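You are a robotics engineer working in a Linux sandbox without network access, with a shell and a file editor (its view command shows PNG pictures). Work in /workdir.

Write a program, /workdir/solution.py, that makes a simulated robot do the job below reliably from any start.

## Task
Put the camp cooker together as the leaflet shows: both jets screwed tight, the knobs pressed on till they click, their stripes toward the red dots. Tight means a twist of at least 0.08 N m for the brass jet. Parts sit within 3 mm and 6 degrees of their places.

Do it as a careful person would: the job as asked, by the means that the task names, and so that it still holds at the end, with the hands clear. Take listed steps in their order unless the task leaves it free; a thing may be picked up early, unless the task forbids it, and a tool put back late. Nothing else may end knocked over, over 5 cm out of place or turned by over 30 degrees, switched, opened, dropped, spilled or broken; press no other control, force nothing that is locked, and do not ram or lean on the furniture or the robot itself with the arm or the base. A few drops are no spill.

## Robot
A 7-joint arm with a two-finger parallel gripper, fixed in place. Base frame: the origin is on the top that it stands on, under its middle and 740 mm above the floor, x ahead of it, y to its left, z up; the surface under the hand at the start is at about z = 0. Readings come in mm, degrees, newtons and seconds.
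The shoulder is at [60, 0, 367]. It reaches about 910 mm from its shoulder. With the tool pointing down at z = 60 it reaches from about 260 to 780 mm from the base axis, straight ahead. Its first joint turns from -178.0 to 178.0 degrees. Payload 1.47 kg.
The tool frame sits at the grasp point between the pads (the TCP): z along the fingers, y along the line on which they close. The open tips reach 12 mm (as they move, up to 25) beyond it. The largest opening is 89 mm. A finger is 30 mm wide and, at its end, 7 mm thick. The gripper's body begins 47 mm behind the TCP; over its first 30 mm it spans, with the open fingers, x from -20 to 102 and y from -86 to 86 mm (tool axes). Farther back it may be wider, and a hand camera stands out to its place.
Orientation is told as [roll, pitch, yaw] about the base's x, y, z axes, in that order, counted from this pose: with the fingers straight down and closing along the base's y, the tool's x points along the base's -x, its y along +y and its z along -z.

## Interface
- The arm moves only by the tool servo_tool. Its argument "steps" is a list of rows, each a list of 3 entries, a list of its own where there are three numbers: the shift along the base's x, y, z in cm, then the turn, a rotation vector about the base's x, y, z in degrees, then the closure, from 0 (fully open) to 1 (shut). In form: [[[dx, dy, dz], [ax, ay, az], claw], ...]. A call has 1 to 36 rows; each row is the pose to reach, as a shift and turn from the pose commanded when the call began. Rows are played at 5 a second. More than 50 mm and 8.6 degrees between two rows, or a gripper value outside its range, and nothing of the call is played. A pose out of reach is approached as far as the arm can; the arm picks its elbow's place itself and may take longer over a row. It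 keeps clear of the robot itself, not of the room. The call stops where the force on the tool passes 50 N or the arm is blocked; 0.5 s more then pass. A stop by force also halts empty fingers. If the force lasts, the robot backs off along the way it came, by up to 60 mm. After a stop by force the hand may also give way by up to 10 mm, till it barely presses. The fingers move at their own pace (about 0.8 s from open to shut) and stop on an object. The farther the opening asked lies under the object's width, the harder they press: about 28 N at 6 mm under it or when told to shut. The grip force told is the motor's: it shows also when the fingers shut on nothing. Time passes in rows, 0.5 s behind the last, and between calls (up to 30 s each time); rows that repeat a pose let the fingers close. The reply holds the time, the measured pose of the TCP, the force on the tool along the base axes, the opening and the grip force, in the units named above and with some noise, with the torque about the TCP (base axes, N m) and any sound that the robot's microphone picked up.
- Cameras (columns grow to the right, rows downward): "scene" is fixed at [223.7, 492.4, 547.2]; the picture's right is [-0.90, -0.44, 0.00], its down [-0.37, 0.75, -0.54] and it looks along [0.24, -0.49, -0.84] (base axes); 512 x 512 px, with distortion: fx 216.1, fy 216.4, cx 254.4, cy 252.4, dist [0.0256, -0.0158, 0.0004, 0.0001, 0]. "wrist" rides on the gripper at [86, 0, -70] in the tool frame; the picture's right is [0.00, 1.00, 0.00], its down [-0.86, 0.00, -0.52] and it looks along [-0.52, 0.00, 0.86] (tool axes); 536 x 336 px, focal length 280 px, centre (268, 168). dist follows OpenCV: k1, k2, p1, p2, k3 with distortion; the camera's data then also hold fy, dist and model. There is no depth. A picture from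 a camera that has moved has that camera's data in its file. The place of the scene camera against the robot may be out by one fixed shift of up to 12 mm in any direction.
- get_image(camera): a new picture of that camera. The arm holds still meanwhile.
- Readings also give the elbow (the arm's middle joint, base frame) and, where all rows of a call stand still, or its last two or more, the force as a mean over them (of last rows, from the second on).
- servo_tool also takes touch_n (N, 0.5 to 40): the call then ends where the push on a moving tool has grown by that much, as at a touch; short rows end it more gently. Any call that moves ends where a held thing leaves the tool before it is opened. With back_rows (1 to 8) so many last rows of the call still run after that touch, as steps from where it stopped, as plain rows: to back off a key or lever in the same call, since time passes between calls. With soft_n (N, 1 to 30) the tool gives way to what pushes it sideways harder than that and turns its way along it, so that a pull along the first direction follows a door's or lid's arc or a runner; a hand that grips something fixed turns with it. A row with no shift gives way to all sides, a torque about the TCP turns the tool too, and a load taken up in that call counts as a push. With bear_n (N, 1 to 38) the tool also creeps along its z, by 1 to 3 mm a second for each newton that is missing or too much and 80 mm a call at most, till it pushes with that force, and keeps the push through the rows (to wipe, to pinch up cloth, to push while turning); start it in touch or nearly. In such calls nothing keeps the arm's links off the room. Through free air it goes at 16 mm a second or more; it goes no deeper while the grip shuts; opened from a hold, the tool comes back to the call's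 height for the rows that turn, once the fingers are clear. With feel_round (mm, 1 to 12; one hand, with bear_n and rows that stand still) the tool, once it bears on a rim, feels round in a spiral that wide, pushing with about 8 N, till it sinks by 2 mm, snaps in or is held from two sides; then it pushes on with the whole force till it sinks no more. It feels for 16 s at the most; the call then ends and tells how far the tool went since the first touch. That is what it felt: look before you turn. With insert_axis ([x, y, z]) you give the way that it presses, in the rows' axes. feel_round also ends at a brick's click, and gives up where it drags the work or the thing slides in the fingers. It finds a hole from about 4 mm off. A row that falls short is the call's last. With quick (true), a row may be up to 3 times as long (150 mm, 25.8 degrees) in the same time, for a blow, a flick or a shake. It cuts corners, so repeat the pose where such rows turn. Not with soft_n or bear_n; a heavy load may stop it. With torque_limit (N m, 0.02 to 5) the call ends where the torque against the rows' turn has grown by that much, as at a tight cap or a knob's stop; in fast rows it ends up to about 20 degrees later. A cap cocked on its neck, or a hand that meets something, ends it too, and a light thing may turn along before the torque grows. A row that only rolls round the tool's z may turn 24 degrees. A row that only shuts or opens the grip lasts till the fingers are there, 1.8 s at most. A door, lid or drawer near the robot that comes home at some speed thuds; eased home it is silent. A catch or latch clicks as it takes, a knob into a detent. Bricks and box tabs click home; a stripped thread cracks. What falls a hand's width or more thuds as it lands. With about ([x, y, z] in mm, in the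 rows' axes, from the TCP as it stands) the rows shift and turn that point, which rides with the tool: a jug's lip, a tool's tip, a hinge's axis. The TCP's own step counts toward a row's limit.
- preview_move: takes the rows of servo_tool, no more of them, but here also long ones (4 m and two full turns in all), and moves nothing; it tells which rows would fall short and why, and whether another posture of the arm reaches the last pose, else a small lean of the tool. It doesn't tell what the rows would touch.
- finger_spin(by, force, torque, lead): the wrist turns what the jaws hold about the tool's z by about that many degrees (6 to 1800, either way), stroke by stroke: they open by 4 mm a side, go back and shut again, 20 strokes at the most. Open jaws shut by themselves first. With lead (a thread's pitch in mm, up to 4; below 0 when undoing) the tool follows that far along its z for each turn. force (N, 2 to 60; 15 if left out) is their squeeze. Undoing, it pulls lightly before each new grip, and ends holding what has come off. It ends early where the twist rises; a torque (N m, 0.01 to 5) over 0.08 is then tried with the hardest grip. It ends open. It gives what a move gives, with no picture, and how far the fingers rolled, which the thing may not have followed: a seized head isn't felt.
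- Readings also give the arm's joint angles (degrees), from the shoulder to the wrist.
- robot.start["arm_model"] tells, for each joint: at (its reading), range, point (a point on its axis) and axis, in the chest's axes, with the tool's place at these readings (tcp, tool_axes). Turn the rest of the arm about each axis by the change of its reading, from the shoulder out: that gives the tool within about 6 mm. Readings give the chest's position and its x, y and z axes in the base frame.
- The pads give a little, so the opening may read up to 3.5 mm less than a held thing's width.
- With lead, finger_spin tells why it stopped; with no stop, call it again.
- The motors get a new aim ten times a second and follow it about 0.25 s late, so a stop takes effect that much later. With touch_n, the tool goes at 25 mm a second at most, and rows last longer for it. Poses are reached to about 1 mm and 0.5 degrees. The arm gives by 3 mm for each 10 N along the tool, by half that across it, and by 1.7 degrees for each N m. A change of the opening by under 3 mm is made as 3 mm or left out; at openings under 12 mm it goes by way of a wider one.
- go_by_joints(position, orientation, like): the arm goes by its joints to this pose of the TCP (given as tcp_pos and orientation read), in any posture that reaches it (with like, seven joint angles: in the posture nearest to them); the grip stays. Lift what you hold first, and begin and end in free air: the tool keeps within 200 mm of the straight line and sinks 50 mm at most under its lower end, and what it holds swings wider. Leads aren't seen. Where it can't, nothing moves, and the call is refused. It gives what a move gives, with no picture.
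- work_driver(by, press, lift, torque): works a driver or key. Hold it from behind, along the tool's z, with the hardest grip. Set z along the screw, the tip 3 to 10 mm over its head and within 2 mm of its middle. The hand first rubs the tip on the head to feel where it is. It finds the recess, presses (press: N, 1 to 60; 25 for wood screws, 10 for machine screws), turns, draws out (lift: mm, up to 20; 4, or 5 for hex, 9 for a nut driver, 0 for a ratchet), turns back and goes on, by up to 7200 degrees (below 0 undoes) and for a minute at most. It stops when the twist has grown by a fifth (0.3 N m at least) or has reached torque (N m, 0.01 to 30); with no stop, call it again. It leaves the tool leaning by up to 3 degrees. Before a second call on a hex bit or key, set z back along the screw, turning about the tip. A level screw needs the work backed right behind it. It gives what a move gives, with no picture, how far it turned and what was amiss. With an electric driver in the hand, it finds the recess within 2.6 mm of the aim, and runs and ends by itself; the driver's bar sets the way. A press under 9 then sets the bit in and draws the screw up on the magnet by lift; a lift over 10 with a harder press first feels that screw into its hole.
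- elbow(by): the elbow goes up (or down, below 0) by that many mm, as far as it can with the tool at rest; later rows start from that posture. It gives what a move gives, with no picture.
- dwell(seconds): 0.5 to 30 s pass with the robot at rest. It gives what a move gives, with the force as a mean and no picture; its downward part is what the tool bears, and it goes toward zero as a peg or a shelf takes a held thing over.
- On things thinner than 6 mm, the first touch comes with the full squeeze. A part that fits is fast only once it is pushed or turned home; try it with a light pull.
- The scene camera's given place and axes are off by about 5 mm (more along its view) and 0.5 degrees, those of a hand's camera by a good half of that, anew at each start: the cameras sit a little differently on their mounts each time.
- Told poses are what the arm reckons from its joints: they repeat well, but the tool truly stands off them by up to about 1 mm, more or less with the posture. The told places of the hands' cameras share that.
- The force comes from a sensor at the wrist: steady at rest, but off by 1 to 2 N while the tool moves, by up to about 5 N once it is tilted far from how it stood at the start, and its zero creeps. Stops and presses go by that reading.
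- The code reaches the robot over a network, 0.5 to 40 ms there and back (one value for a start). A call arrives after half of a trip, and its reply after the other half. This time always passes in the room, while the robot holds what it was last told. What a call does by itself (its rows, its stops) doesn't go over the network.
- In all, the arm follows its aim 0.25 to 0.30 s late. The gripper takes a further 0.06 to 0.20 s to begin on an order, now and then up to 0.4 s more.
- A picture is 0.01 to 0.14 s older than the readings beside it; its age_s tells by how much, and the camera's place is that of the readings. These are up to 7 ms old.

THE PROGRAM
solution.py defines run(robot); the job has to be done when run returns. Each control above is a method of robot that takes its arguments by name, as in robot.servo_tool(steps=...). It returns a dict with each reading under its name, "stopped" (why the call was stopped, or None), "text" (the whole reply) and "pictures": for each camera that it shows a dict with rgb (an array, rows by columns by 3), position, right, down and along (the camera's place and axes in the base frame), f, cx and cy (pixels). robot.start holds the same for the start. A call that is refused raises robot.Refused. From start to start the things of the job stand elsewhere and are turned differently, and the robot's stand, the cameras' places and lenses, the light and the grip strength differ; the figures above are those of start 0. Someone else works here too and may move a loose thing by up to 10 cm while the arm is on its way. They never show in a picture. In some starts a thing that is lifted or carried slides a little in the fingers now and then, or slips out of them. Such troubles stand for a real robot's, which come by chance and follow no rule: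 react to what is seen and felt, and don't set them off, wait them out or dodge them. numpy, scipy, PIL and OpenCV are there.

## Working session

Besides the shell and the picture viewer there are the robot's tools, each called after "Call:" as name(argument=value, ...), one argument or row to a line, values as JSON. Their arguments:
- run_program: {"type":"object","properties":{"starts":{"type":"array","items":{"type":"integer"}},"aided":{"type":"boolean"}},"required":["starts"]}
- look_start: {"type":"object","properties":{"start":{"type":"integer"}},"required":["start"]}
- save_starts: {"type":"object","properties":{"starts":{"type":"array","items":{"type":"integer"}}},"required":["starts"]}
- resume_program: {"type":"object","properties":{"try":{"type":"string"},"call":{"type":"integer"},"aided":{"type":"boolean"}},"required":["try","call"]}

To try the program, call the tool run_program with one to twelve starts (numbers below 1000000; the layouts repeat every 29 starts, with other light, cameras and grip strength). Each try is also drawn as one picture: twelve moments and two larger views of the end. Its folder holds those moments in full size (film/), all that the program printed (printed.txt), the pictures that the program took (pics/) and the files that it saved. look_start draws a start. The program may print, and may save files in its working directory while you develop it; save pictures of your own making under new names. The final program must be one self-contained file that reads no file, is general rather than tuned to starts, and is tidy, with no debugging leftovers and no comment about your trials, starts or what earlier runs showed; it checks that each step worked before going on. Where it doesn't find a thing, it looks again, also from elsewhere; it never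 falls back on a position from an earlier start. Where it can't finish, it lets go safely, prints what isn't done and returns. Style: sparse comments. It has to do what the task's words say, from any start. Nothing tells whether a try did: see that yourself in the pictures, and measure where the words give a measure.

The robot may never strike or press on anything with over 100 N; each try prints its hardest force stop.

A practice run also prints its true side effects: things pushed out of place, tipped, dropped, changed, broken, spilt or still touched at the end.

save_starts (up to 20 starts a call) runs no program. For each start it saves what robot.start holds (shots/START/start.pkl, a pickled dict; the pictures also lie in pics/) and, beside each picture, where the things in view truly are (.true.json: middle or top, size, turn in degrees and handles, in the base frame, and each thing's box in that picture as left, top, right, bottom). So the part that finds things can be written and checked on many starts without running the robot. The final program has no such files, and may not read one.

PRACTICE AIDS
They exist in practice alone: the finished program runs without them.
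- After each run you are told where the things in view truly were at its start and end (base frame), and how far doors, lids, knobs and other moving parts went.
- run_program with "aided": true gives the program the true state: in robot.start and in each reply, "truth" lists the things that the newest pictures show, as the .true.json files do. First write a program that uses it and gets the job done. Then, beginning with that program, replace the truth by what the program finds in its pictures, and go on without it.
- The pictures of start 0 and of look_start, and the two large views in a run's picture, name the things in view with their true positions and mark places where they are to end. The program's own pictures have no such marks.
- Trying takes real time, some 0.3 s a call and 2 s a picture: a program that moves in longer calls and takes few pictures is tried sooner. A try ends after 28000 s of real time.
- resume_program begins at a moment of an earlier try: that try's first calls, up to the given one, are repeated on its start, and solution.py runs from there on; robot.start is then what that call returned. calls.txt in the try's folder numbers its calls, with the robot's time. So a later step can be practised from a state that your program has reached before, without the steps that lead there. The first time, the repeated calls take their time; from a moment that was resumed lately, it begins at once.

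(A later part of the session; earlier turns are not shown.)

```bash
cd /workdir && cat src/h_job.py | head -520
```

```text
# ---------------------------------------------------------------- the job

STEPS = ([(kind, upright(x, y, z, yaw)) for kinds, y, z, yaw in (
    ((JET, JET), BURNER_Y, 69, 0), ((DISH, DISH), BURNER_Y, DECK, 0), (RINGS, BURNER_Y, 57.3, 0), (CAPS, BURNER_Y, 84.7, 0),
    ((SUPPORT, SUPPORT), BURNER_Y, DECK, 0), ((KNOB, KNOB), SPINDLE_Y, 57.5, 90)) for kind, x in zip(kinds, SIDES)]
    + [(SHIELD, upright(x, y, DECK, yaw)) for x, y, yaw in SLOTS])
TIGHT = 0.08
OFFSETS = np.array([(x, y, 0) for x in np.arange(-4, 4.1, 0.4) for y in np.arange(-5.2, 5.3, 0.4)])
# A load: its kind, its frame in the tool's, its width, and the pose in which it was taken.
Load = namedtuple('Load', 'kind held width source')


class Job:
    def __init__(self, robot):
        self.robot, self.arm = robot, Arm(robot)
        self.mount, self.front, self.case, self.leaflet = np.zeros(9), facing(0), None, None
        self.loose, self.table, self.rack, self.ruled_out, self.waiting = [], [], [], [], []
        self.todo, self.done = list(STEPS), []
        self.load, self.astray = None, None
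        self.lost, self.fresh, self.hemmed_in = True, False, False

    def look(self):
        view = View(self.robot.get_image(camera='wrist')['pictures']['wrist'], self.arm.tool, self.arm.width)
        view.correct(self.mount)
        return view

    def blocks(self, without=None):
        rows = [np.array(STAND_BLOCKS + self.waiting, float)]
        rows += [blocks_at(part.kind.blocks, part.frame) for part in self.loose + self.rack if part is not without]
        if self.case:
            rows += [blocks_at(CASE_BLOCKS, self.case)] + [blocks_at(kind.blocks, self.case * seat) for kind, seat in self.done]
        if self.leaflet:
            rows.append(blocks_at(LEAFLET_BLOCKS, self.leaflet))
        return np.vstack(rows)

    def missing(self):
        """The kinds of the parts whose places aren't known."""
        kinds = [kind for kind, _ in self.todo]
        known = [part.kind for part in (*self.loose, self.load) if part]
        return [kind for kind in kinds if kinds.count(kind) > known.count(kind)]

    def travel(self, goal):
        """A load goes slowly, low and over bare table, so that it comes to no harm if it slips."""
        arm, load, blocks = self.arm, self.load, self.blocks()
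        centre, points, gait = np.zeros(3), hand_points(max(arm.width, 89 * (1 - arm.claw))), EMPTY
        if load:
            centre, points = load.held.place(BODIES[load.kind].middle), np.vstack([points, load.held.place(load.kind.points)])
            gait = LADEN._replace(over=LADEN.over + load.kind.sag, berth=LADEN.berth + max(load.kind.half))
        elif self.astray is not None:
            blocks = np.vstack([blocks, (*self.astray[:2], 0, 0, 0, 110, ground(self.case, self.astray) + 85)])
        gait = gait._replace(floor=max([gait.floor] + [kind.height + 30 for kind in self.missing()]))
        arm.glide(route(arm.pose, eased(goal), centre, points, blocks, gait), gait.step)

    # ------------------------------------------------------------ looking round

    def look_round(self):
        """Pictures of the whole table from above: an outer arc and an inner one, which end short of the stand's post."""
        arm, views = self.arm, []
        side = 1 if polar(arm.tool.p)[1] < self.front.yaw else -1
        arm.follow(rise(arm.pose, 370))
        for radius, z, lean, span in ((470, 370, -28, 76), (390, 330, -5, -70)):
            for heading in self.front.yaw + side * np.linspace(-span, span, 5):
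                arm.hop(Pose(from_polar(radius, np.clip(heading, -160, 98), z), heading, lean))
                views.append(self.look())
        return views

    def look_from(self, pose):
        self.travel(raised(pose, max(clear_height(pose, hand_points(self.arm.width), self.blocks(), EMPTY) - pose.p[2], 0)))
        return self.look()

    def look_at(self, point):
        """Close pictures of a point from several sides."""
        bearing, side, views = polar(point)[1], -100 if twist(self.arm.pose) < -30 else 100, []
        for heading, lean, height in ((side, -10, 170), (0, -20, 190), (0, 10, 130), (-side, -10, 170)):
            R = axes(bearing + heading, lean)
            camera, sight = R @ [86, 0, -70], R @ [-0.39, 0, 0.93]
            views.append(self.look_from(Pose(point + sight * (height + camera[2]) / sight[2] - camera, bearing + heading, lean)))
        return views

    def look_at_case(self, case):
        """The pictures also tell how the camera sits on its mount."""
        views = self.look_at(case.p + DECK * UP)
        found = [(view, frame) for view in views for frame, merit in [find_case([view], [case])] if merit > 0.25]
        if len(found) < 3:
            raise Trouble('the cooker does not show clearly')
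        views, frames = zip(*found)
        self.case, self.mount = calibrate(case_shape, frames, views)
        return list(views)

    def find_cooker(self):
        """Returns the cooker's frame, and pictures of the table that are centred on the side where it stands."""
        for bearing in (self.front.yaw, 70, -90, 0):
            self.front = facing(bearing)
            views = self.look_round()
            peaks = TopView(views, self.front, (0, -550), (750, 550)).peaks(SOCKETS, 2)
            guesses = [peak * upright(0, 0, 0, yaw) * upright(0, -BURNER_Y) for _, peak in peaks for yaw in (0, 180)]
            case, merit = find_case(views, guesses + [self.case] * bool(self.case))
            if merit > 0.2:
                ahead = polar(case.p)[1] + np.clip(wrap(case.yaw + 90 - polar(case.p)[1], 180), -45, 45)
                if abs(ahead - bearing) > 20:
                    self.front = facing(ahead)
                    views = self.look_round()
                return case, views
        raise Trouble('the cooker was not found')

    def survey(self):
        """Finds the cooker, the leaflet and the parts that are still to be fitted."""
        self.arm.jaws(89)
        case, views = self.find_cooker()
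        settled = self.mount.any() and close_to(case, self.case, 5, 1.5)
        self.case = self.case if settled else case
        self.leaflet = self.find_leaflet(TopView(views, self.front, (150, -500), (850, 500)))
        if not settled:
            views += self.look_at_case(case)
            for view in views:
                view.correct(self.mount)
        top = TopView(views, self.front, (-150, -800), (850, 800))
        self.loose = find_parts(top, [kind for kind, _ in self.todo], self.open_table(top), self.ruled_out)
        self.table += [part.frame.p for part in self.loose] + [self.case.p]
        if self.leaflet:
            self.table += list(self.leaflet.place([(-200, 60, 0), (200, 60, 0)]))
        self.rack += [Part(RACK, part.frame) for part in self.loose if part.kind is SHIELD]
        self.lost, self.fresh = False, True
        if len(self.loose) == len(self.todo):
            self.astray = None

    def find_leaflet(self, top):
        x = top.cells[..., 0]
        peaks = top.peaks(LEAFLET, 1, (x > 400) & (x < 680) & self.open_table(top, leaflet=False))
        return peaks[0][1] if peaks else self.leaflet

    def open_table(self, top, leaflet=True):
        points = top.points
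        taken = np.all(np.abs(self.case.local(points)[..., :2]) < [186, 110], axis=-1)
        taken |= (points[..., 0] < 130) & (np.abs(points[..., 1] - 42) < 167)
        if leaflet and self.leaflet:
            x, y, _ = np.moveaxis(self.leaflet.local(points), -1, 0)
            taken |= (np.abs(x) < 212) & (y > 0)
        return ~taken

    def find_again(self, part, view):
        """Where the part is now; it may have been moved a little way."""
        kind = part.kind
        fits = [fit(kind.shape, part.frame * upright(0, aside), [view], (5, 5, 0, 0, 0, 6 * bool(kind.symmetry)), reaches)
                for aside in (0, -2, 2) for reaches in ((10, 7, 5, 3, 2, 1.5), (4, 3, 2, 1.5))]
        frame, share = max(fits, key=lambda found: found[1])
        unmoved = close_to(part.frame, frame, 4.5 if kind is SHIELD else 3, 2.5)
        if share > (0.42 if unmoved else 0.6) and (kind is not KNOB or stripe_light(frame, [view]) > 0.4):
            return frame
        if kind is SHIELD:
            if share > 0.3 and self.fresh:
                return frame
            raise Lost('the shields are not where they were')
        top = TopView([view], upright(*part.frame.p[:2]), (-190, -190), (190, 190))
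        others = [other.frame.p for other in self.loose if other is not part]
        found = [new.frame for new in find_parts(top, [kind] * 4, self.open_table(top), self.ruled_out)
                 if all(np.linalg.norm((new.frame.p - p)[:2]) > 15 for p in others)]
        if not found:
            self.ruled_out.append(part)
            raise Lost(f'the {kind.name} is not where it was')
        return min(found, key=lambda frame: np.linalg.norm(frame.p - part.frame.p))

    def spot(self, views, point, reach):
        (kind, seat), known = self.todo[0], self.loose + self.rack + [Part(kind, self.case * seat) for kind, seat in self.done]
        return find_stray(kind, views, point, reach, self.front, self.case, known, self.case * seat)

    def seek(self, kind, point):
        """Looks closely round a point, and again where the part seems to lie; returns (merit, frame, views)."""
        for reach in (210, 40):
            views = self.look_at(point * [1, 1, 0] + (ground(self.case, point) + 10) * UP)
            merit, frame = self.spot(views, point, reach)
            point, before = frame.place(BODIES[kind].middle) if frame else point, point
            if np.linalg.norm((point - before)[:2]) < 45:
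                break
        return merit, frame, views

    def search(self, kind):
        """Finds a part that has fallen or gone missing, however it lies; one that stands ready is noted as loose."""
        self.arm.jaws(89)
        merit, frame, views = (0, None, []) if self.astray is None else self.seek(kind, self.astray)
        if merit < 1.25:
            _, guess = self.spot(self.look_round(), self.front.place([300, 0, 0]), 800)
            if guess:
                merit, frame, views = max((merit, frame, views), self.seek(kind, guess.p), key=lambda found: found[0])
        if merit < 0.8:
            raise Trouble(f'no {kind.name} was found')
        racked = kind is SHIELD and any(np.linalg.norm(frame.p - bay.frame.p) < 45 for bay in self.rack)
        self.astray, rest = frame.place(BODIES[kind].middle), RACK_FLOOR * racked
        if frame.tilt < 9 and abs(frame.p[2] - rest) < 3.5:
            self.loose.append(Part(kind, measure(kind, upright(*frame.p[:2], rest, frame.yaw), views)[0]))
            self.astray = None
        return frame

    # ------------------------------------------------------------ taking a part

    def choose(self, kind, seat):
        parts = [part for part in self.loose if part.kind is kind]
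        plans = [plan_seating(part, seat, self.blocks(part)) for part in parts]
        if kind is SHIELD and all(plan.hold is None for plan in plans):
            plans = [plan_move(part, seat, self.blocks(part), kind.spare_holds, kind.leans) for part in parts]
        elif kind is not SHIELD and min(plan.cost for plan in plans) > 2 * DETOUR:
            plans += [plan_detour(part, seat, self.blocks(part), self.table) for part in parts]
        return min(plans, key=lambda plan: plan.cost)

    def approach(self, kind, seat):
        """Stands over a part of the kind, and returns a plan that fits where the part is seen now."""
        for _ in range(4):
            plan = self.choose(kind, seat)
            if plan.hold is None:
                return plan
            self.arm.claw = 1 - (plan.hold.width + kind.slack) / 89
            pose = grasp_pose(plan.hold, plan.part.frame, plan.take, plan.lean)
            self.travel(side_look(plan.part.frame) if kind is SHIELD else raised(pose, 65))
            part = Part(kind, self.find_again(plan.part, self.look()))
            self.loose = [part if other is plan.part else other for other in self.loose]
            if close_to(plan.part.frame, part.frame, 8, 10):
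                return plan._replace(part=part)
        raise Trouble(f'the {kind.name} is seen in a different place each time')

    def take(self, plan):
        kind, pose = plan.part.kind, grasp_pose(plan.hold, plan.part.frame, plan.take, plan.lean)
        if kind is SHIELD:
            self.travel(raised(pose, 70))
        self.arm.line(raised(pose, kind.height - plan.hold.tips + 8))
        self.grip(plan)

    def shut(self, kind, frame, width, tolerance=2.5):
        """Shuts the fingers on a part at the frame."""
        arm = self.arm
        arm.jaws(80 * (width > 80))
        arm.play([arm.pose])
        if abs(arm.width - width) > tolerance:
            raise Trouble(f'the {kind.name} was not gripped')
        self.load = Load(kind, arm.tool.inverse() * frame, arm.width, arm.pose)

    def grip(self, plan):
        """Goes down over the part, grips it, sees how it sits in the fingers and lifts it."""
        arm, (kind, before) = self.arm, plan.part
        pose = grasp_pose(plan.hold, before, plan.take, plan.lean)
        self.loose, self.astray, self.fresh = [part for part in self.loose if part is not plan.part], before.p, False
        if arm.touch(pose, 3):
            raise Lost(f'something is in the way of the {kind.name}')
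        self.shut(kind, before, plan.hold.width)
        view = self.look()
        if kind is SHIELD:
            after, share = before * upright(bead_shift(before, view), 0), 1
        else:
            after, share = fit(kind.shape, before, [view], (1, 1, 0, 0, 0, 2 * bool(kind.symmetry)), (6, 4, 3, 2, 1.5))
        first, second, meant = view.tool.local(before.p), view.tool.local(after.p), tool_at(pose).inverse() * before
        x, _, z = first if share < 0.6 else second if abs(second[0] - first[0]) > 1.5 else (first + second) / 2
        self.load = self.load._replace(held=arm.tool.inverse() * view.tool * Frame(np.array([x, meant.p[1], z]), meant.R))
        away = max(0, 8 - gap(np.array(STAND_BLOCKS, float), before.place(kind.points)))
        arm.line(raised(shifted(pose, away * unit(polar(pose.p)[1])), 26 if kind is SHIELD else 5), 8)

    def let_go(self):
        """Opens a little and draws back upward; returns the frame at which the part was left."""
        arm, load = self.arm, self.load
        frame, self.load = arm.tool * load.held, None
        self.astray = frame.place(BODIES[load.kind].middle)
        arm.jaws(load.width + load.kind.slack)
        top = frame.place(load.kind.points)[:, 2].max()
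        arm.play(straight(arm.pose, raised(arm.pose, max(top + 6 - lowest(arm.pose, hand_points(arm.width)), 0)), 10))
        return frame

    def set_down(self, pose):
        self.travel(raised(pose, 40))
        self.arm.touch(raised(pose, -4), 3)
        return self.let_go()

    # ------------------------------------------------------------ fitting a part

    def pose_at(self, seat, heading, lean):
        """The tool's pose, near the given heading and lean, that stands the held part at the seat."""
        kind, held = self.load.kind, self.load.held
        R = axes(heading, lean) @ held.R
        lean -= np.degrees(np.arcsin(R[:, 2] @ unit(heading)))
        if kind.symmetry:
            heading -= wrap(Frame(seat.p, R).yaw - seat.yaw, kind.symmetry)
        return Pose(seat.p - axes(heading, lean) @ held.p, heading, lean)

    def holding(self):
        return self.load is not None and self.arm.width > max(self.load.width - 2.5, 0.8)

    def check_load(self, view):
        """The part may have slid down or swung aside in the fingers."""
        load, tool = self.load, self.arm.tool
        if not self.holding():
            raise Trouble(f'the {load.kind.name} slipped out of the fingers')
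        pads = upright(*tool.place([0, 0, 15]), self.arm.pose.heading)
        fits = [fit(load.kind.shape, raised(tool * load.held, -down), [view], (0, 1, 4, 0, 0, 0), (8, 6, 4, 3, 2, 1.5), pads)
                for down in ((0,) if load.kind is SHIELD else (0, 5, 10))]
        frame, share = max(fits, key=lambda found: found[1] + 0.2 * (found is fits[0]))
        _, aside, slide = (frame.p - tool.place(load.held.p)) @ pads.R
        self.note_slide(pads.R @ [0, aside * (share > 0.5), slide * (slide < -1)])

    def note_slide(self, way):
        self.load = self.load._replace(held=shifted(self.load.held, way @ self.arm.tool.R))

    def gauge(self, pose):
        """Feels how low a shield hangs, by setting it down across the walls of its slot."""
        arm, across = self.arm, raised(pose, SHIELD.entry)._replace(heading=pose.heading + 7)
        arm.line(raised(across, SHIELD.sag + 10))
        if not arm.touch(raised(across, -14), 1.5, 3):
            raise Trouble('the wind shield meets nothing at its slot')
        self.note_slide((across.p - arm.tool.p) * UP)
        arm.line(raised(arm.pose, 6))

    def check_case(self, view):
        start = upright(*self.case.p[:2], 0, self.case.yaw)
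        case, share = fit(case_shape, start, [view], (3, 3, 0.5, 0.05, 0.05, 0.5), (8, 5, 3, 2, 1.5))
        if share < 0.28:
            found, merit = find_case([view])
            case = found if merit > 0.15 else start
        self.case = case

    def sink(self, aim):
        """Goes down till the held part rests, giving way to a sloping mouth; returns the tool's height over the aim."""
        arm, calm = self.arm, self.arm.force
        for _ in range(5):
            if not arm.touch(raised(aim, -6), 1.0, 3.0):
                raise Trouble(f'the {self.load.kind.name} meets nothing at its seat')
            height, push = arm.tool.p[2] - aim.p[2], (arm.force - calm) * [1, 1, 0]
            if not 2 < height < self.load.kind.entry - 1.2 or np.linalg.norm(push) < 0.7:
                break
            aim = aim._replace(p=arm.tool.p - height * UP + 0.8 * push / np.linalg.norm(push))
            arm.follow([raised(aim, height)] * 2)
        return height

    def lower(self, pose):
        """Lowers the held part into its seat; where it catches, tries the likeliest offset not yet tried."""
        arm, kind = self.arm, self.load.kind
        R = turn('z', pose.heading)
        likely = np.exp(-0.5 * ((OFFSETS / [1.5, 2.5 if kind is SHIELD else 1.2, 1]) ** 2).sum(1))
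        height = kind.entry + 7
        for _ in range(16):
            aim = shifted(pose, R @ OFFSETS[likely.argmax()])
            arm.line(raised(aim, height))
            caught = self.sink(aim)
            if caught < min(kind.entry / 2, 5 + kind.sag):
                return
            reached = (arm.tool.p - pose.p) @ R
            likely *= 1 - 0.9 * np.exp(-0.5 * (((OFFSETS - reached) / [0.8, 1.5 if kind is SHIELD else 0.8, np.inf]) ** 2).sum(1))
            height = max(caught, kind.entry) + 3
            arm.follow([raised(arm.pose, height - caught)])
        raise Trouble(f'the {kind.name} does not go into its seat')

    def thread(self, pose):
        """Feels the held part onto its stud or spindle."""
        arm, kind = self.arm, self.load.kind
        for offset in ((0, 0), (3, 0), (-3, 0), (0, 3), (0, -3)):
            arm.line(shifted(pose, turn('z', pose.heading) @ [*offset, kind.entry + 4]), 8)
            found = arm.feel()
            if not self.holding():
                raise Trouble(f'the {kind.name} slipped out of the fingers')
            aside, height = np.linalg.norm((arm.tool.p - pose.p)[:2]), arm.tool.p[2] - pose.p[2]
            if found and aside < 5.5 and -4 < height < 5.5 or arm.touch(raised(arm.pose, kind.entry + 4 - height), 1.5, 8):
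                return
        raise Trouble(f'the {kind.name} does not go onto its seat')

    def screw(self, place):
        """Grips the jet by its top, so that the fingertips stay off the burner as it goes down."""
        arm, self.load, self.astray = self.arm, None, place.p

        def open_at(tips):
            arm.jaws(25)
            arm.line(Pose(np.array([*arm.pose.p[:2], place.p[2] + tips + finger_reach(16)]), arm.pose.heading, 0.0))

        for tips in (9, 7.5, 6.5, 6.5, 6.5):
            open_at(tips)
            reply = arm.read(self.robot.finger_spin(by=720, lead=1.0, torque=0.12))
            arm.aim, arm.claw = arm.tool, 1 - arm.width / 89
            if 'twist' in (reply['stopped'] or ''):
                open_at(5.5)
                if self.tighten() > 1.25 * TIGHT:
                    self.note_done()
                    arm.jaws(34)
                    return arm.follow(rise(arm.pose, arm.pose.p[2] + 40))
        raise Trouble('the jet does not get tight')

    def tighten(self):
        """Turns the jet on in small steps, and returns the greatest twist that it bore at rest."""
        arm, borne = self.arm, 0.0
        arm.line(arm.pose._replace(heading=arm.pose.heading + max(0.0, -60 - twist(arm.pose))))
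        pose, calm = arm.pose, arm.torque
        arm.jaws(0)
        for angle in np.arange(1.5, 100, 1.5):
            stopped = arm.play([pose._replace(heading=pose.heading - angle)] * 2)
            borne = max(borne, arm.torque - calm)
            if stopped or borne > 1.8 * TIGHT:
                break
        return borne

    def press(self):
        """Presses the knob on; if no click was heard, a light pull tells whether it is fast."""
        arm, pose = self.arm, self.arm.pose
        for depth in range(1, 20):
            if 'snap' in arm.heard or arm.force[2] > 41 or arm.play([raised(pose, -depth)]):
                break
        arm.line(pose, 4)
        if 'snap' not in arm.heard and not arm.touch(raised(pose, 8), 1, 6):
            raise Trouble('the knob does not click')

    def note_done(self):
        self.done.append(self.todo.pop(0))
        self.astray = None

    def seat(self, plan, seat):
        arm, kind = self.arm, plan.part.kind
        heading = plan.seat.yaw + plan.leave + plan.hold.heading
        self.travel(raised(self.pose_at(self.case * seat, heading, plan.lean), kind.entry + kind.sag + 20))
        view = self.look()
        self.check_load(view)
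        self.check_case(view)
        arm.heard, place = '', self.case * seat
        if kind is SHIELD:
            self.gauge(self.pose_at(place, heading, plan.lean))
        (self.thread if kind in (JET, KNOB) else self.lower)(self.pose_at(place, heading, plan.lean))
        if kind is JET:
            return self.screw(place)
        if kind is KNOB:
            self.press()
        self.let_go()
        self.note_done()
        arm.follow(rise(arm.pose, arm.pose.p[2] + 35))
        if kind is not KNOB and not self.looks_seated(kind, place):
            self.todo.insert(0, self.done.pop())
            self.astray = place.p
            raise Trouble(f'the {kind.name} does not seem to sit in its place')

    def looks_seated(self, kind, place):
        if kind is SHIELD:
            outward = place.R[:, 1] * np.sign((place.p - self.case.p) @ place.R[:, 1])
            return face_tint(place, self.look_from(shifted(self.arm.pose, 65 * outward))) > 0.1
        frame, share = fit(kind.shape, place, [self.look()], (3, 3, 0, 0, 0, 4 * bool(kind.symmetry)), (8, 5, 3, 2, 1.5))
        return share > 0.4 and close_to(place, frame, 2.7, 5)

    def steady(self, seat):
        """Where a shield has tipped to one side of its slot, a finger eases its bead back."""
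        arm, place, opening = self.arm, self.case * seat, 28
        plan = plan_move(Part(SHIELD, place), place, self.blocks(), [Hold(0, 0, 75, 0, opening - SHIELD.slack, 0)], SHIELD.leans)
        if plan.hold is None:
            return
        over = raised(grasp_pose(plan.hold, place, plan.take, plan.lean), 50)
        arm.claw = 1 - opening / 89
        self.travel(over)
        view, beyond, side = self.look(), 1.4, 0
        self.check_case(view)
        place = self.case * seat
        low = grasp_pose(plan.hold, place, plan.take, plan.lean)
        for _ in range(6):
            aside = bead_offset(place, view)
            if aside is None or abs(aside) < 4:
                return
            beyond, side = beyond + 0.8 * side * np.sign(aside), np.sign(aside)
            arm.line(raised(low, 15))
            if not arm.touch(low, 4):
                arm.line(shifted(low, -side * (opening / 2 - 3 + beyond) * place.R[:, 1]), 1)
                arm.line(low, 3)
            arm.line(over)
            view = self.look()

    # ------------------------------------------------------------ setting a fallen part right

    def load_points(self):
        return np.vstack([hand_points(self.arm.width), self.load.held.place(BODIES[self.load.kind].corners)])

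    def leave_on_table(self, lean, turned):
        pose = plan_rest(self.arm.tool.p, lean, turned, self.load_points(), self.blocks(), self.table)
        if pose is None:
            raise Trouble('there is no free spot on the table')
        self.travel(raised(pose, 45)._replace(lean=max(lean, -10)))
        arm, over = self.arm, self.arm.pose
        if lean < -30:
            arm.hop(over)
        arm.line(raised(pose, 20))
        arm.touch(raised(pose, -4))
        self.let_go()
        arm.line(raised(over, 30))

    def stand_up(self, part):
        arm, regrip = self.arm, plan_regrip(part, self.blocks())
        if regrip.pose is None or self.hemmed_in:
            self.hemmed_in = False
            return self.drag(part)
        arm.claw = 1 - (regrip.width + 14) / 89
        self.travel(raised(regrip.pose, BODIES[part.kind].size / 2 + 15))
        if arm.touch(regrip.pose, 2) and arm.tool.p[2] > regrip.pose.p[2] + 2.5:
            self.hemmed_in = True
            raise Trouble(f'something is in the way of the fallen {part.kind.name}')
        self.shut(*part, regrip.width, 5)
        if arm.touch(raised(arm.pose, 12), 3, 10):
            self.let_go()
            raise Trouble(f'the fallen {part.kind.name} is caught')
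        self.leave_on_table(regrip.lean, regrip.twist)

    def drag(self, part):
        """Draws a part away from what it lies against or too close to."""
        arm, (pose, way) = self.arm, plan_drag(part, self.blocks())
        arm.claw = 1.0
        self.travel(raised(pose, 30))
        arm.touch(raised(pose, -8), 1.5, 3)
        arm.wipe(shifted(arm.pose, way))
        arm.follow(rise(arm.pose, arm.pose.p[2] + 70))
        self.astray = part.frame.place(BODIES[part.kind].middle) + way

    def move_clear(self, part):
        self.loose, self.astray = [other for other in self.loose if other is not part], part.frame.p
        self.arm.jaws(89)
        merit, frame, _ = self.seek(part.kind, part.frame.p)
        if merit < 0.8:
            self.ruled_out.append(part)
            raise Lost(f'the {part.kind.name} is not where it was')
        self.drag(Part(part.kind, frame))

    def take_by_edges(self, frame, pose, side):
        """The fingers open only just wide enough, so one first sweeps the bead along while the other rides over the plate."""
        arm, to_bead = self.arm, side * unit(pose.heading + 90)
        low = shifted(pose, 2.8 * UP + 4 * to_bead)._replace(roll=-2.0 * side)
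```

```bash
cd /workdir && sed -n 520,700p src/h_job.py; cat src/g_room.py
```

```text
        low = shifted(pose, 2.8 * UP + 4 * to_bead)._replace(roll=-2.0 * side)
        self.travel(raised(low, 15))
        arm.touch(low, 1.5, 3)
        arm.line(shifted(low, -7 * to_bead), 2)
        arm.line(shifted(pose, 4 * UP - 0.5 * to_bead), 2)
        arm.touch(raised(arm.pose, -8), 1, 3)
        arm.line(raised(arm.pose, 0.8))
        self.shut(SHIELD, frame, 85)
        arm.line(raised(arm.pose, 12), 3)

    def lean_on_wall(self):
        """Leans the shield that is held by its edges against the cooker, with its bead hooked over the slot's rim."""
        arm, pose, out = self.arm, wall_pose(self.case), self.case.R[:, 0]
        uphill = -6 * tool_at(pose).R[:, 1]
        self.travel(shifted(pose, 25 * UP + 20 * out))
        arm.line(shifted(pose, uphill + 8 * out), 5)
        arm.touch(shifted(pose, uphill - 8 * out), 1, 2)
        arm.touch(shifted(arm.pose, out - uphill), 1, 3)
        self.load, self.astray = None, self.case.place([WALL + 15, WALL_Y, 0])
        arm.jaws(89)
        arm.line(shifted(arm.pose, 30 * out + 2 * UP), 3)
        arm.line(Pose(arm.pose.p + 110 * UP, pose.heading, 0.0))

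    def topple(self, frame, pose, way):
        arm = self.arm
        arm.claw = 1.0
        self.travel(raised(pose, 30))
        if arm.touch(raised(pose, -10), 1.5, 3):
            arm.line(raised(arm.pose, 0.8))
        arm.touch(shifted(arm.pose, way), 4, 6)
        arm.follow(rise(arm.pose, 150))
        self.astray = frame.place(BODIES[SHIELD].middle) + way / 2

    def standing_pose(self, plan):
        held = self.load.held
        return pose_of(plan.part.frame * upright(0, 0, 0, plan.take + 180 * (held.R[0, 0] < 0)) * held.inverse())

    def regrip(self, plan):
        """Stands the held shield on the table, where the fingers keep it from falling, and takes a deep grip on its middle."""
        arm, deep = self.arm, grasp_pose(plan.hold, plan.part.frame, plan.take, plan.lean)
        arm.touch(raised(self.standing_pose(plan), -15), 1.5, 4)
        self.load, self.astray = None, plan.part.frame.p
        arm.jaws(15)
        arm.touch(raised(deep, 25), 3, 3)
        self.grip(plan)

    def try_again(self, seat):
        """Seats the shield that is still in the hand, after a new grip."""
        plan = plan_stand(self.arm.tool.p, self.case * seat, self.blocks(), self.table)
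        self.travel(raised(self.standing_pose(plan), SHIELD.sag + 10))
        self.regrip(plan)
        self.seat(plan, seat)

    def seat_leaning(self, frame, seat):
        """Takes the leaning shield by its bead, beyond the slot's end, and stands it clear of the wall for a new grip."""
        arm, stand = self.arm, upright(*self.case.place([WALL + 65, 10, 0])[:2], 0, frame.yaw)
        plan = plan_seating(Part(SHIELD, stand), self.case * seat, self.blocks())
        pose = plan.hold and plan_bead_grip(frame, self.case, plan.take, self.blocks())
        if pose is None:
            raise Trouble('there is no room to grip the leaning shield')
        arm.claw = 1 - 18 / 89
        self.travel(shifted(pose, -35 * tool_at(pose).R[:, 2]))
        arm.touch(pose, 1.5, 3)
        self.shut(SHIELD, frame, 6)
        arm.line(raised(pose, 8), 3)
        arm.line(raised(self.standing_pose(plan), 7), 5)
        self.regrip(plan)
        self.seat(plan, seat)

    def can_wait(self, frame, seat):
        """A shield that has fallen by the rack is left there while others can still be taken from it."""
        block = (*self.astray[:2], frame.yaw, 70, 42 * np.sin(np.radians(frame.tilt)), 3, frame.place(SHIELD.points)[:, 2].max())
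        if any(np.linalg.norm(part.frame.p - self.astray) < 200 and
               plan_seating(part, self.case * seat, np.vstack([self.blocks(part), block])).hold for part in self.loose):
            self.waiting, self.astray = self.waiting + [block], None
        return self.astray is None

    def rescue_shield(self, frame, seat):
        """Does the next thing that a fallen shield needs to get clear, lean against the cooker, and be seated from there."""
        foot, top = self.case.local(frame.place([0 * UP, 82 * UP]))
        if frame.tilt < 30 and top[0] < WALL < foot[0] - 16 and max(abs(foot[1] - WALL_Y), abs(top[1] - WALL_Y)) < 25:
            return self.seat_leaning(raised(frame, -frame.p[2]), seat)
        push = frame.tilt < 70 and frame.p[2] < DECK / 2 and plan_topple(frame, self.blocks())
        if push:
            return self.topple(frame, *push)
        cost, pose, side = plan_edge_grip(frame, self.blocks())
        if abs(frame.tilt - 89) > 6 or cost == np.inf:
            return self.drag(Part(SHIELD, frame))
        self.take_by_edges(frame, pose, side)
        if side < 0:
            return self.leave_on_table(0.0, 100 * np.sign(twist(pose) or 1))
        self.lean_on_wall()

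    def rescue(self, kind, seat):
        frame, place = self.search(kind), self.case * seat
        off = place.inverse() * frame
        if self.astray is None:
            return
        aside = np.linalg.norm(off.place(BODIES[kind].middle)[:2])
        in_place = aside < (7.5 if kind is SHIELD else 3.5) and off.tilt < 8 and abs(wrap(off.yaw, kind.symmetry or 1)) < 6
        if in_place and kind is JET and off.p[2] < 5.5:
            self.arm.claw = 1 - 25 / 89
            self.travel(Pose(place.p + 50 * UP, polar(place.p)[1], 0.0))
            self.screw(place)
        elif in_place and kind not in (JET, KNOB) and off.p[2] < 3:
            self.note_done()
        elif kind is not SHIELD:
            self.stand_up(Part(kind, frame))
        elif not self.can_wait(frame, seat):
            self.rescue_shield(frame, seat)

    # ------------------------------------------------------------ the order of work

    def advance(self):
        """Does the next thing that the next part needs."""
        kind, seat = self.todo[0]
        if self.load:
            return self.try_again(seat)
        if self.lost:
            return self.survey()
        place = self.case * seat
        if self.waiting and self.astray is None and not (self.loose and self.choose(kind, place).hold):
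            self.astray = np.array([*self.waiting.pop()[:2], 0])
        if self.astray is not None or all(part.kind is not kind for part in self.loose):
            return self.rescue(kind, seat)
        plan = self.approach(kind, place)
        if plan.hold is None:
            return self.move_clear(plan.part)
        self.take(plan)
        if plan.seat is place:
            return self.seat(plan, seat)
        frame = self.set_down(self.pose_at(plan.seat, plan.seat.yaw + plan.leave + plan.hold.heading, plan.lean))
        self.loose, self.astray = self.loose + [Part(kind, upright(*frame.p[:2], 0, frame.yaw))], None

    def recover(self):
        """After a trouble: frees the hand, unless a shield still hangs in it."""
        self.arm.untangle()
        if not (self.holding() and self.load.kind is SHIELD and self.arm.width < 10):
            self.free_hand()

    def free_hand(self):
        """Puts down what is held, or notes where it fell, and rises."""
        arm = self.arm
        arm.untangle()
        if self.holding() and self.load.kind is SHIELD and np.linalg.norm(arm.tool.p - self.load.source.p) > 30:
            self.leave_on_table(0.0, 0.0)
        elif self.holding():
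            arm.play(rise(arm.pose, arm.pose.p[2] + 10))
            self.set_down(self.load.source)
        elif self.load:
            self.astray, self.load = arm.tool.place(self.load.held.p), None
        elif arm.claw == 1:
            arm.jaws(arm.width + 12)
        arm.play(rise(arm.pose, arm.pose.p[2] + 50 * (arm.pose.p[2] < 200)))


def run(robot):
    job, trouble, attempts = Job(robot), None, 0
    while job.todo and attempts < 18:
        left = len(job.todo)
        try:
            if trouble:
                print('Trying again:', trouble)
                job.recover()
            trouble = None
            job.advance()
        except (Trouble, robot.Refused) as error:
            trouble = error
            job.lost |= isinstance(error, Lost)
        attempts = 0 if len(job.todo) < left else attempts + 1
    try:
        job.free_hand()
        for seat in [seat for kind, seat in job.done if kind is SHIELD]:
            job.steady(seat)
    except (Trouble, robot.Refused):
        job.arm.jaws(job.arm.width + 15)
    with suppress(robot.Refused):
        job.arm.play(rise(job.arm.pose, 300))
    if job.todo:
        print('Not done:', ', '.join(kind.name for kind, _ in job.todo), f'({trouble})' if trouble else '')


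# ---------------------------------------------------------------- keeping clear
# A block stands on the table and is a row of: x, y, yaw, half length, half width, corner radius, top.

STAND_BLOCKS = [(-30, 41.5, 0, 167, 171.5, 0, 100), (60, 0, 0, 0, 0, 65, 420)]
CASE_BLOCKS = ([(6, 0, 0, 178, 105, 0, DECK)] + [(x, y, yaw, 74, 6, 0, SLOT_TOP) for x, y, yaw in SLOTS]
               + [(x, y, 0, 0, 0, radius, top) for x in SIDES
                  for y, radius, top in ((BURNER_Y, 14.5, 69), (BURNER_Y, 2.5, 77), (SPINDLE_Y, 3, 67))]
               + [(x + dx, BURNER_Y + dy, 0, 0, 0, 7, 63) for x in SIDES for dx, dy in CORNERS])
LEAFLET_BLOCKS = [(0, (193 + y) / 2, 0, 212, (193 - y) / 2, 0, min(268, 2 * y + 30)) for y in range(0, 135, 15)]
DETOUR = 6.0


def blocks_at(rows, frame):
    rows = np.array(rows, float)
    rows[:, [0, 1, 6]] = upright(*frame.p, frame.yaw).place(rows[:, [0, 1, 6]])
    rows[:, 2] += frame.yaw
    return rows


def distances(blocks, points):
    """How far each point is beside each block near by, and how far above its top."""
    middle = points[:, :2].mean(0)
    span = np.linalg.norm(points[:, :2] - middle, axis=1).max() + 40
    near = np.linalg.norm(blocks[:, :2] - middle, axis=1) < span + np.hypot(blocks[:, 3], blocks[:, 4]) + blocks[:, 5]
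    x, y, yaw, length, width, radius, top = blocks[near & (blocks[:, 6] + 70 > points[:, 2].min())].T
    dx, dy, cos, sin = points[:, :1] - x, points[:, 1:2] - y, np.cos(np.radians(yaw)), np.sin(np.radians(yaw))
    u, v = np.abs(dx * cos + dy * sin) - length, np.abs(dy * cos - dx * sin) - width
    return np.hypot(np.maximum(u, 0), np.maximum(v, 0)) + np.minimum(np.maximum(u, v), 0) - radius, points[:, 2:] - top


def gap(blocks, points):
    """The least distance of the points from the blocks; heights are better known, so they count threefold."""
    beside, above = distances(blocks, points)
    return np.maximum(beside, 3 * above).min(initial=40)


def hand_points(opening):
    """The hand's undersides, from the fingertips up to the wrist, in the tool's frame."""
    inner, tip = opening / 2, finger_reach(opening)
    faces = ((-15, 15, inner, inner + 7, tip, 5), (-15, 15, inner + 7, inner + 15, tip - 17, 8),
             (-15, 15, inner + 15, inner + 26, tip - 45, 10), (-22, 22, 0, inner + 42, -44, 15),
             (22, 103, 0, 13, -63, 7), (-40, 40, 0, 75, -75, 20), (-55, 55, 0, 75, -130, 28), (-70, 70, 0, 70, -200, 35))
    return np.array([(x, side * y, z) for x0, x1, y0, y1, z, step in faces for side in (-1, 1)
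                     for x in np.linspace(x0, x1, int((x1 - x0) / step) + 2) for y in np.linspace(y0, y1, int((y1 - y0) / step) + 2)])


def grasp_pose(hold, frame, spin, lean):
    """The tool's pose for a hold on a part at the frame, with the hold turned by spin about the part's axis."""
    heading = frame.yaw + spin + hold.heading
    R, tip = axes(heading, lean), finger_reach(hold.width)
    p = (frame * upright(0, 0, 0, spin)).place([hold.x, hold.y, 0]) - R @ [hold.shift * np.clip(lean / 15, -1, 1), 0, tip - 6]
    p[2] = frame.p[2] + hold.tips - (R @ [15 * np.sign(lean), 0, tip])[2]
    return Pose(p, heading, lean)


def side_look(shield):
    """A pose from which both ends of a shield and one of its faces show."""
    bearing = polar(shield.p)[1]
    heading = bearing + wrap(shield.yaw + 90 - bearing, 180)
    return Pose(shield.p + 160 * UP - 45 * unit(heading), heading, 0.0)


def best_spin(kind, hold, frame, lean, blocks, lift):
    """The cheapest way round to take or leave a part at the frame, as (cost, spin)."""
    hand, best = hand_points(hold.width + kind.slack), (np.inf, 0)
    for spin in range(0, 360, kind.symmetry or 10):
        pose = grasp_pose(hold, frame, spin, lean)
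        tight = max(strain(pose), strain(raised(pose, lift)))
        cost = (twist(pose) / 90) ** 2 + tight
        if abs(twist(pose)) < 155 and tight < 25 and cost < best[0]:
            room = gap(blocks, tool_at(pose).place(hand))
            if room > 1:
                best = min(best, (cost + max(0, 12 - room) ** 2 / 5, spin))
    return best


Plan = namedtuple('Plan', 'cost part seat hold lean take leave')


def plan_move(part, seat, blocks, holds, leans):
    """The cheapest hold, lean and turns that bring the part to the seat."""
    best = Plan(np.inf, part, seat, None, 0, 0, 0)
    for lean in leans:
        for hold in holds:
            cost = abs(lean) / 3 + (lean / 12) ** 2
            if cost < best.cost:
                taking, take = best_spin(part.kind, hold, part.frame, lean, blocks, 10)
                leaving, leave = best_spin(part.kind, hold, seat, lean, blocks, part.kind.entry + 5)
                if cost + taking + leaving < best.cost:
                    best = Plan(cost + taking + leaving, part, seat, hold, lean, take, leave)
    return best


def plan_seating(part, seat, blocks):
    return plan_move(part, seat, blocks, part.kind.holds, part.kind.leans)


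def free_spots(table, blocks):
    """Spots among the known places on the table, the roomiest and handiest first, as (cost, spot)."""
    hull = cv2.convexHull(np.array(table, np.float32)[:, :2].copy())
    spots = [from_polar(radius, bearing, 0) for radius in range(300, 640, 30) for bearing in range(-160, 89, 4)]
    patch = np.vstack([circle(radius, 0, 16)[:, :3] for radius in (0, 25, 50)])
    return sorted(((40 - gap(blocks, patch + spot) + abs(polar(spot)[0] - 380) / 20, spot) for spot in spots
                   if cv2.pointPolygonTest(hull, spot[:2].tolist(), False) > 0), key=lambda s: s[0])


def plan_detour(part, seat, blocks, table):
    """Sets the part down on a free spot, turned so that it can be seated from there."""
    best = Plan(np.inf, part, seat, None, 0, 0, 0)
    for _, spot in free_spots(table, blocks)[:3]:
        for yaw in (90, -90):
            rest = upright(*spot, polar(spot)[1] + yaw)
            if gap(blocks, rest.place(part.kind.points)) > 15:
                plan = plan_move(part, rest, blocks, part.kind.holds + part.kind.spare_holds, LEANS)
                cost = plan.cost + plan_seating(Part(part.kind, rest), seat, blocks).cost + DETOUR
                if cost < best.cost:
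                    best = plan._replace(cost=cost)
    return best


def rise(pose, z):
    """Poses that go up to the height z, or as straight up as the arm can."""
    top = raised(pose, max(z - pose.p[2], 0))
    return [eased(q) for q in straight(pose, top, 20) + [top]]


# A gait: the length of a row, the clearance over things and over the table, and how widely and keenly things are avoided.
Gait = namedtuple('Gait', 'step over floor berth care')
EMPTY, LADEN = Gait(45, 35, 75, 90, 0.1), Gait(22, 12, 38, 12, 1.0)


def clear_height(pose, points, blocks, gait):
    """The least height at which the points are clear of the table and of all blocks near by."""
    for limit in (-np.inf, 0):
        placed = tool_at(eased(pose)).place(points)
        beside, above = distances(blocks, placed)
        need = gait.over - above[beside < 0.6 * gait.step]
        pose = raised(pose, need.max(initial=max(gait.floor - placed[:, 2].min(), limit)))
    return pose.p[2]


def track(a, b, blocks, margin, care):
    """A smooth curve over the table from a to b; the more care, the farther it goes round things."""
    xs, ys = np.arange(40, 760, 10), np.arange(-720, 720, 10)
    local = np.array([(x, y, 0) for x in xs for y in ys], float)
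    cells = facing((polar(a)[1] + polar(b)[1]) / 2).place(local)
    beside, above = distances(blocks, cells)
    height, radius = (-above * (beside < margin)).max(1), polar(cells.T)[0]
    toll = 1 + care * (2 * (height > 0) + np.minimum(height, 150) / 25) + np.maximum(270 - radius, 0) / 10 + np.maximum(radius - 500, 0) / 30
    toll += np.maximum(270 - np.linalg.norm(cells - POST, axis=1), 0) / 10
    toll[np.abs(local[:, 1]) > 690] = 1e6
    steps = [(i, j) for i in range(-2, 3) for j in range(-2, 3) if np.gcd(i, j) == 1]
    graph = diags([toll * np.hypot(i, j) for i, j in steps], [i * len(ys) + j for i, j in steps], (len(cells), len(cells)))
    first, last = (np.linalg.norm(cells[:, :2] - p[:2], axis=1).argmin() for p in (a, b))
    _, onward = dijkstra(graph, indices=last, return_predecessors=True)
    curve = [a[:2]]
    while first != last:
        first = onward[first]
        curve.append(cells[first, :2])
    return np.vstack([a[:2], gaussian_filter1d(np.array(curve[:-1] + [b[:2]]), 1.5, axis=0, mode='nearest')[1:-1], b[:2]])


def route(start, goal, centre, points, blocks, gait):
    """Poses that take the hand's points from start to goal, following the height of what lies under the centre's track."""
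    a, b = (tool_at(q).place(centre) for q in (start, goal))
    curve = track(a, b, blocks, gait.berth, gait.care)
    along = np.cumsum([0, *np.linalg.norm(np.diff(curve, axis=0), axis=1) + 1e-6])
    first, last = (np.array([twist(q) + polar(q.p)[1] - polar(p)[1], q.lean, q.roll]) for q, p in ((start, a), (goal, b)))
    times = np.linspace(0, 1, int(max(1.2 * along[-1] / gait.step, np.linalg.norm(last - first) / 7)) + 2)
    poses = []
    for t in times:
        p = np.array([*(np.interp(t * along[-1], along, c) for c in curve.T), gait.floor])
        angles = first + t * (last - first) + [polar(p)[1], 0, 0]
        poses.append(Pose(p - axes(*angles) @ centre, *angles))
    heights = np.array([clear_height(q, points, blocks, gait) for q in poses])
    heights[[0, -1]] = np.maximum(heights[[0, -1]], [start.p[2], goal.p[2]])
    apart = np.abs(np.subtract.outer(*[np.arange(len(times))] * 2))
    heights = (heights - 0.9 * gait.step * np.maximum(apart - 1, 0)).max(1)
    way = [eased(raised(q, z - q.p[2])) for q, z in zip(poses, heights)]
    return rise(start, heights[0]) + way[1:] + rise(goal, heights[-1])[::-1] + [goal, goal]
```

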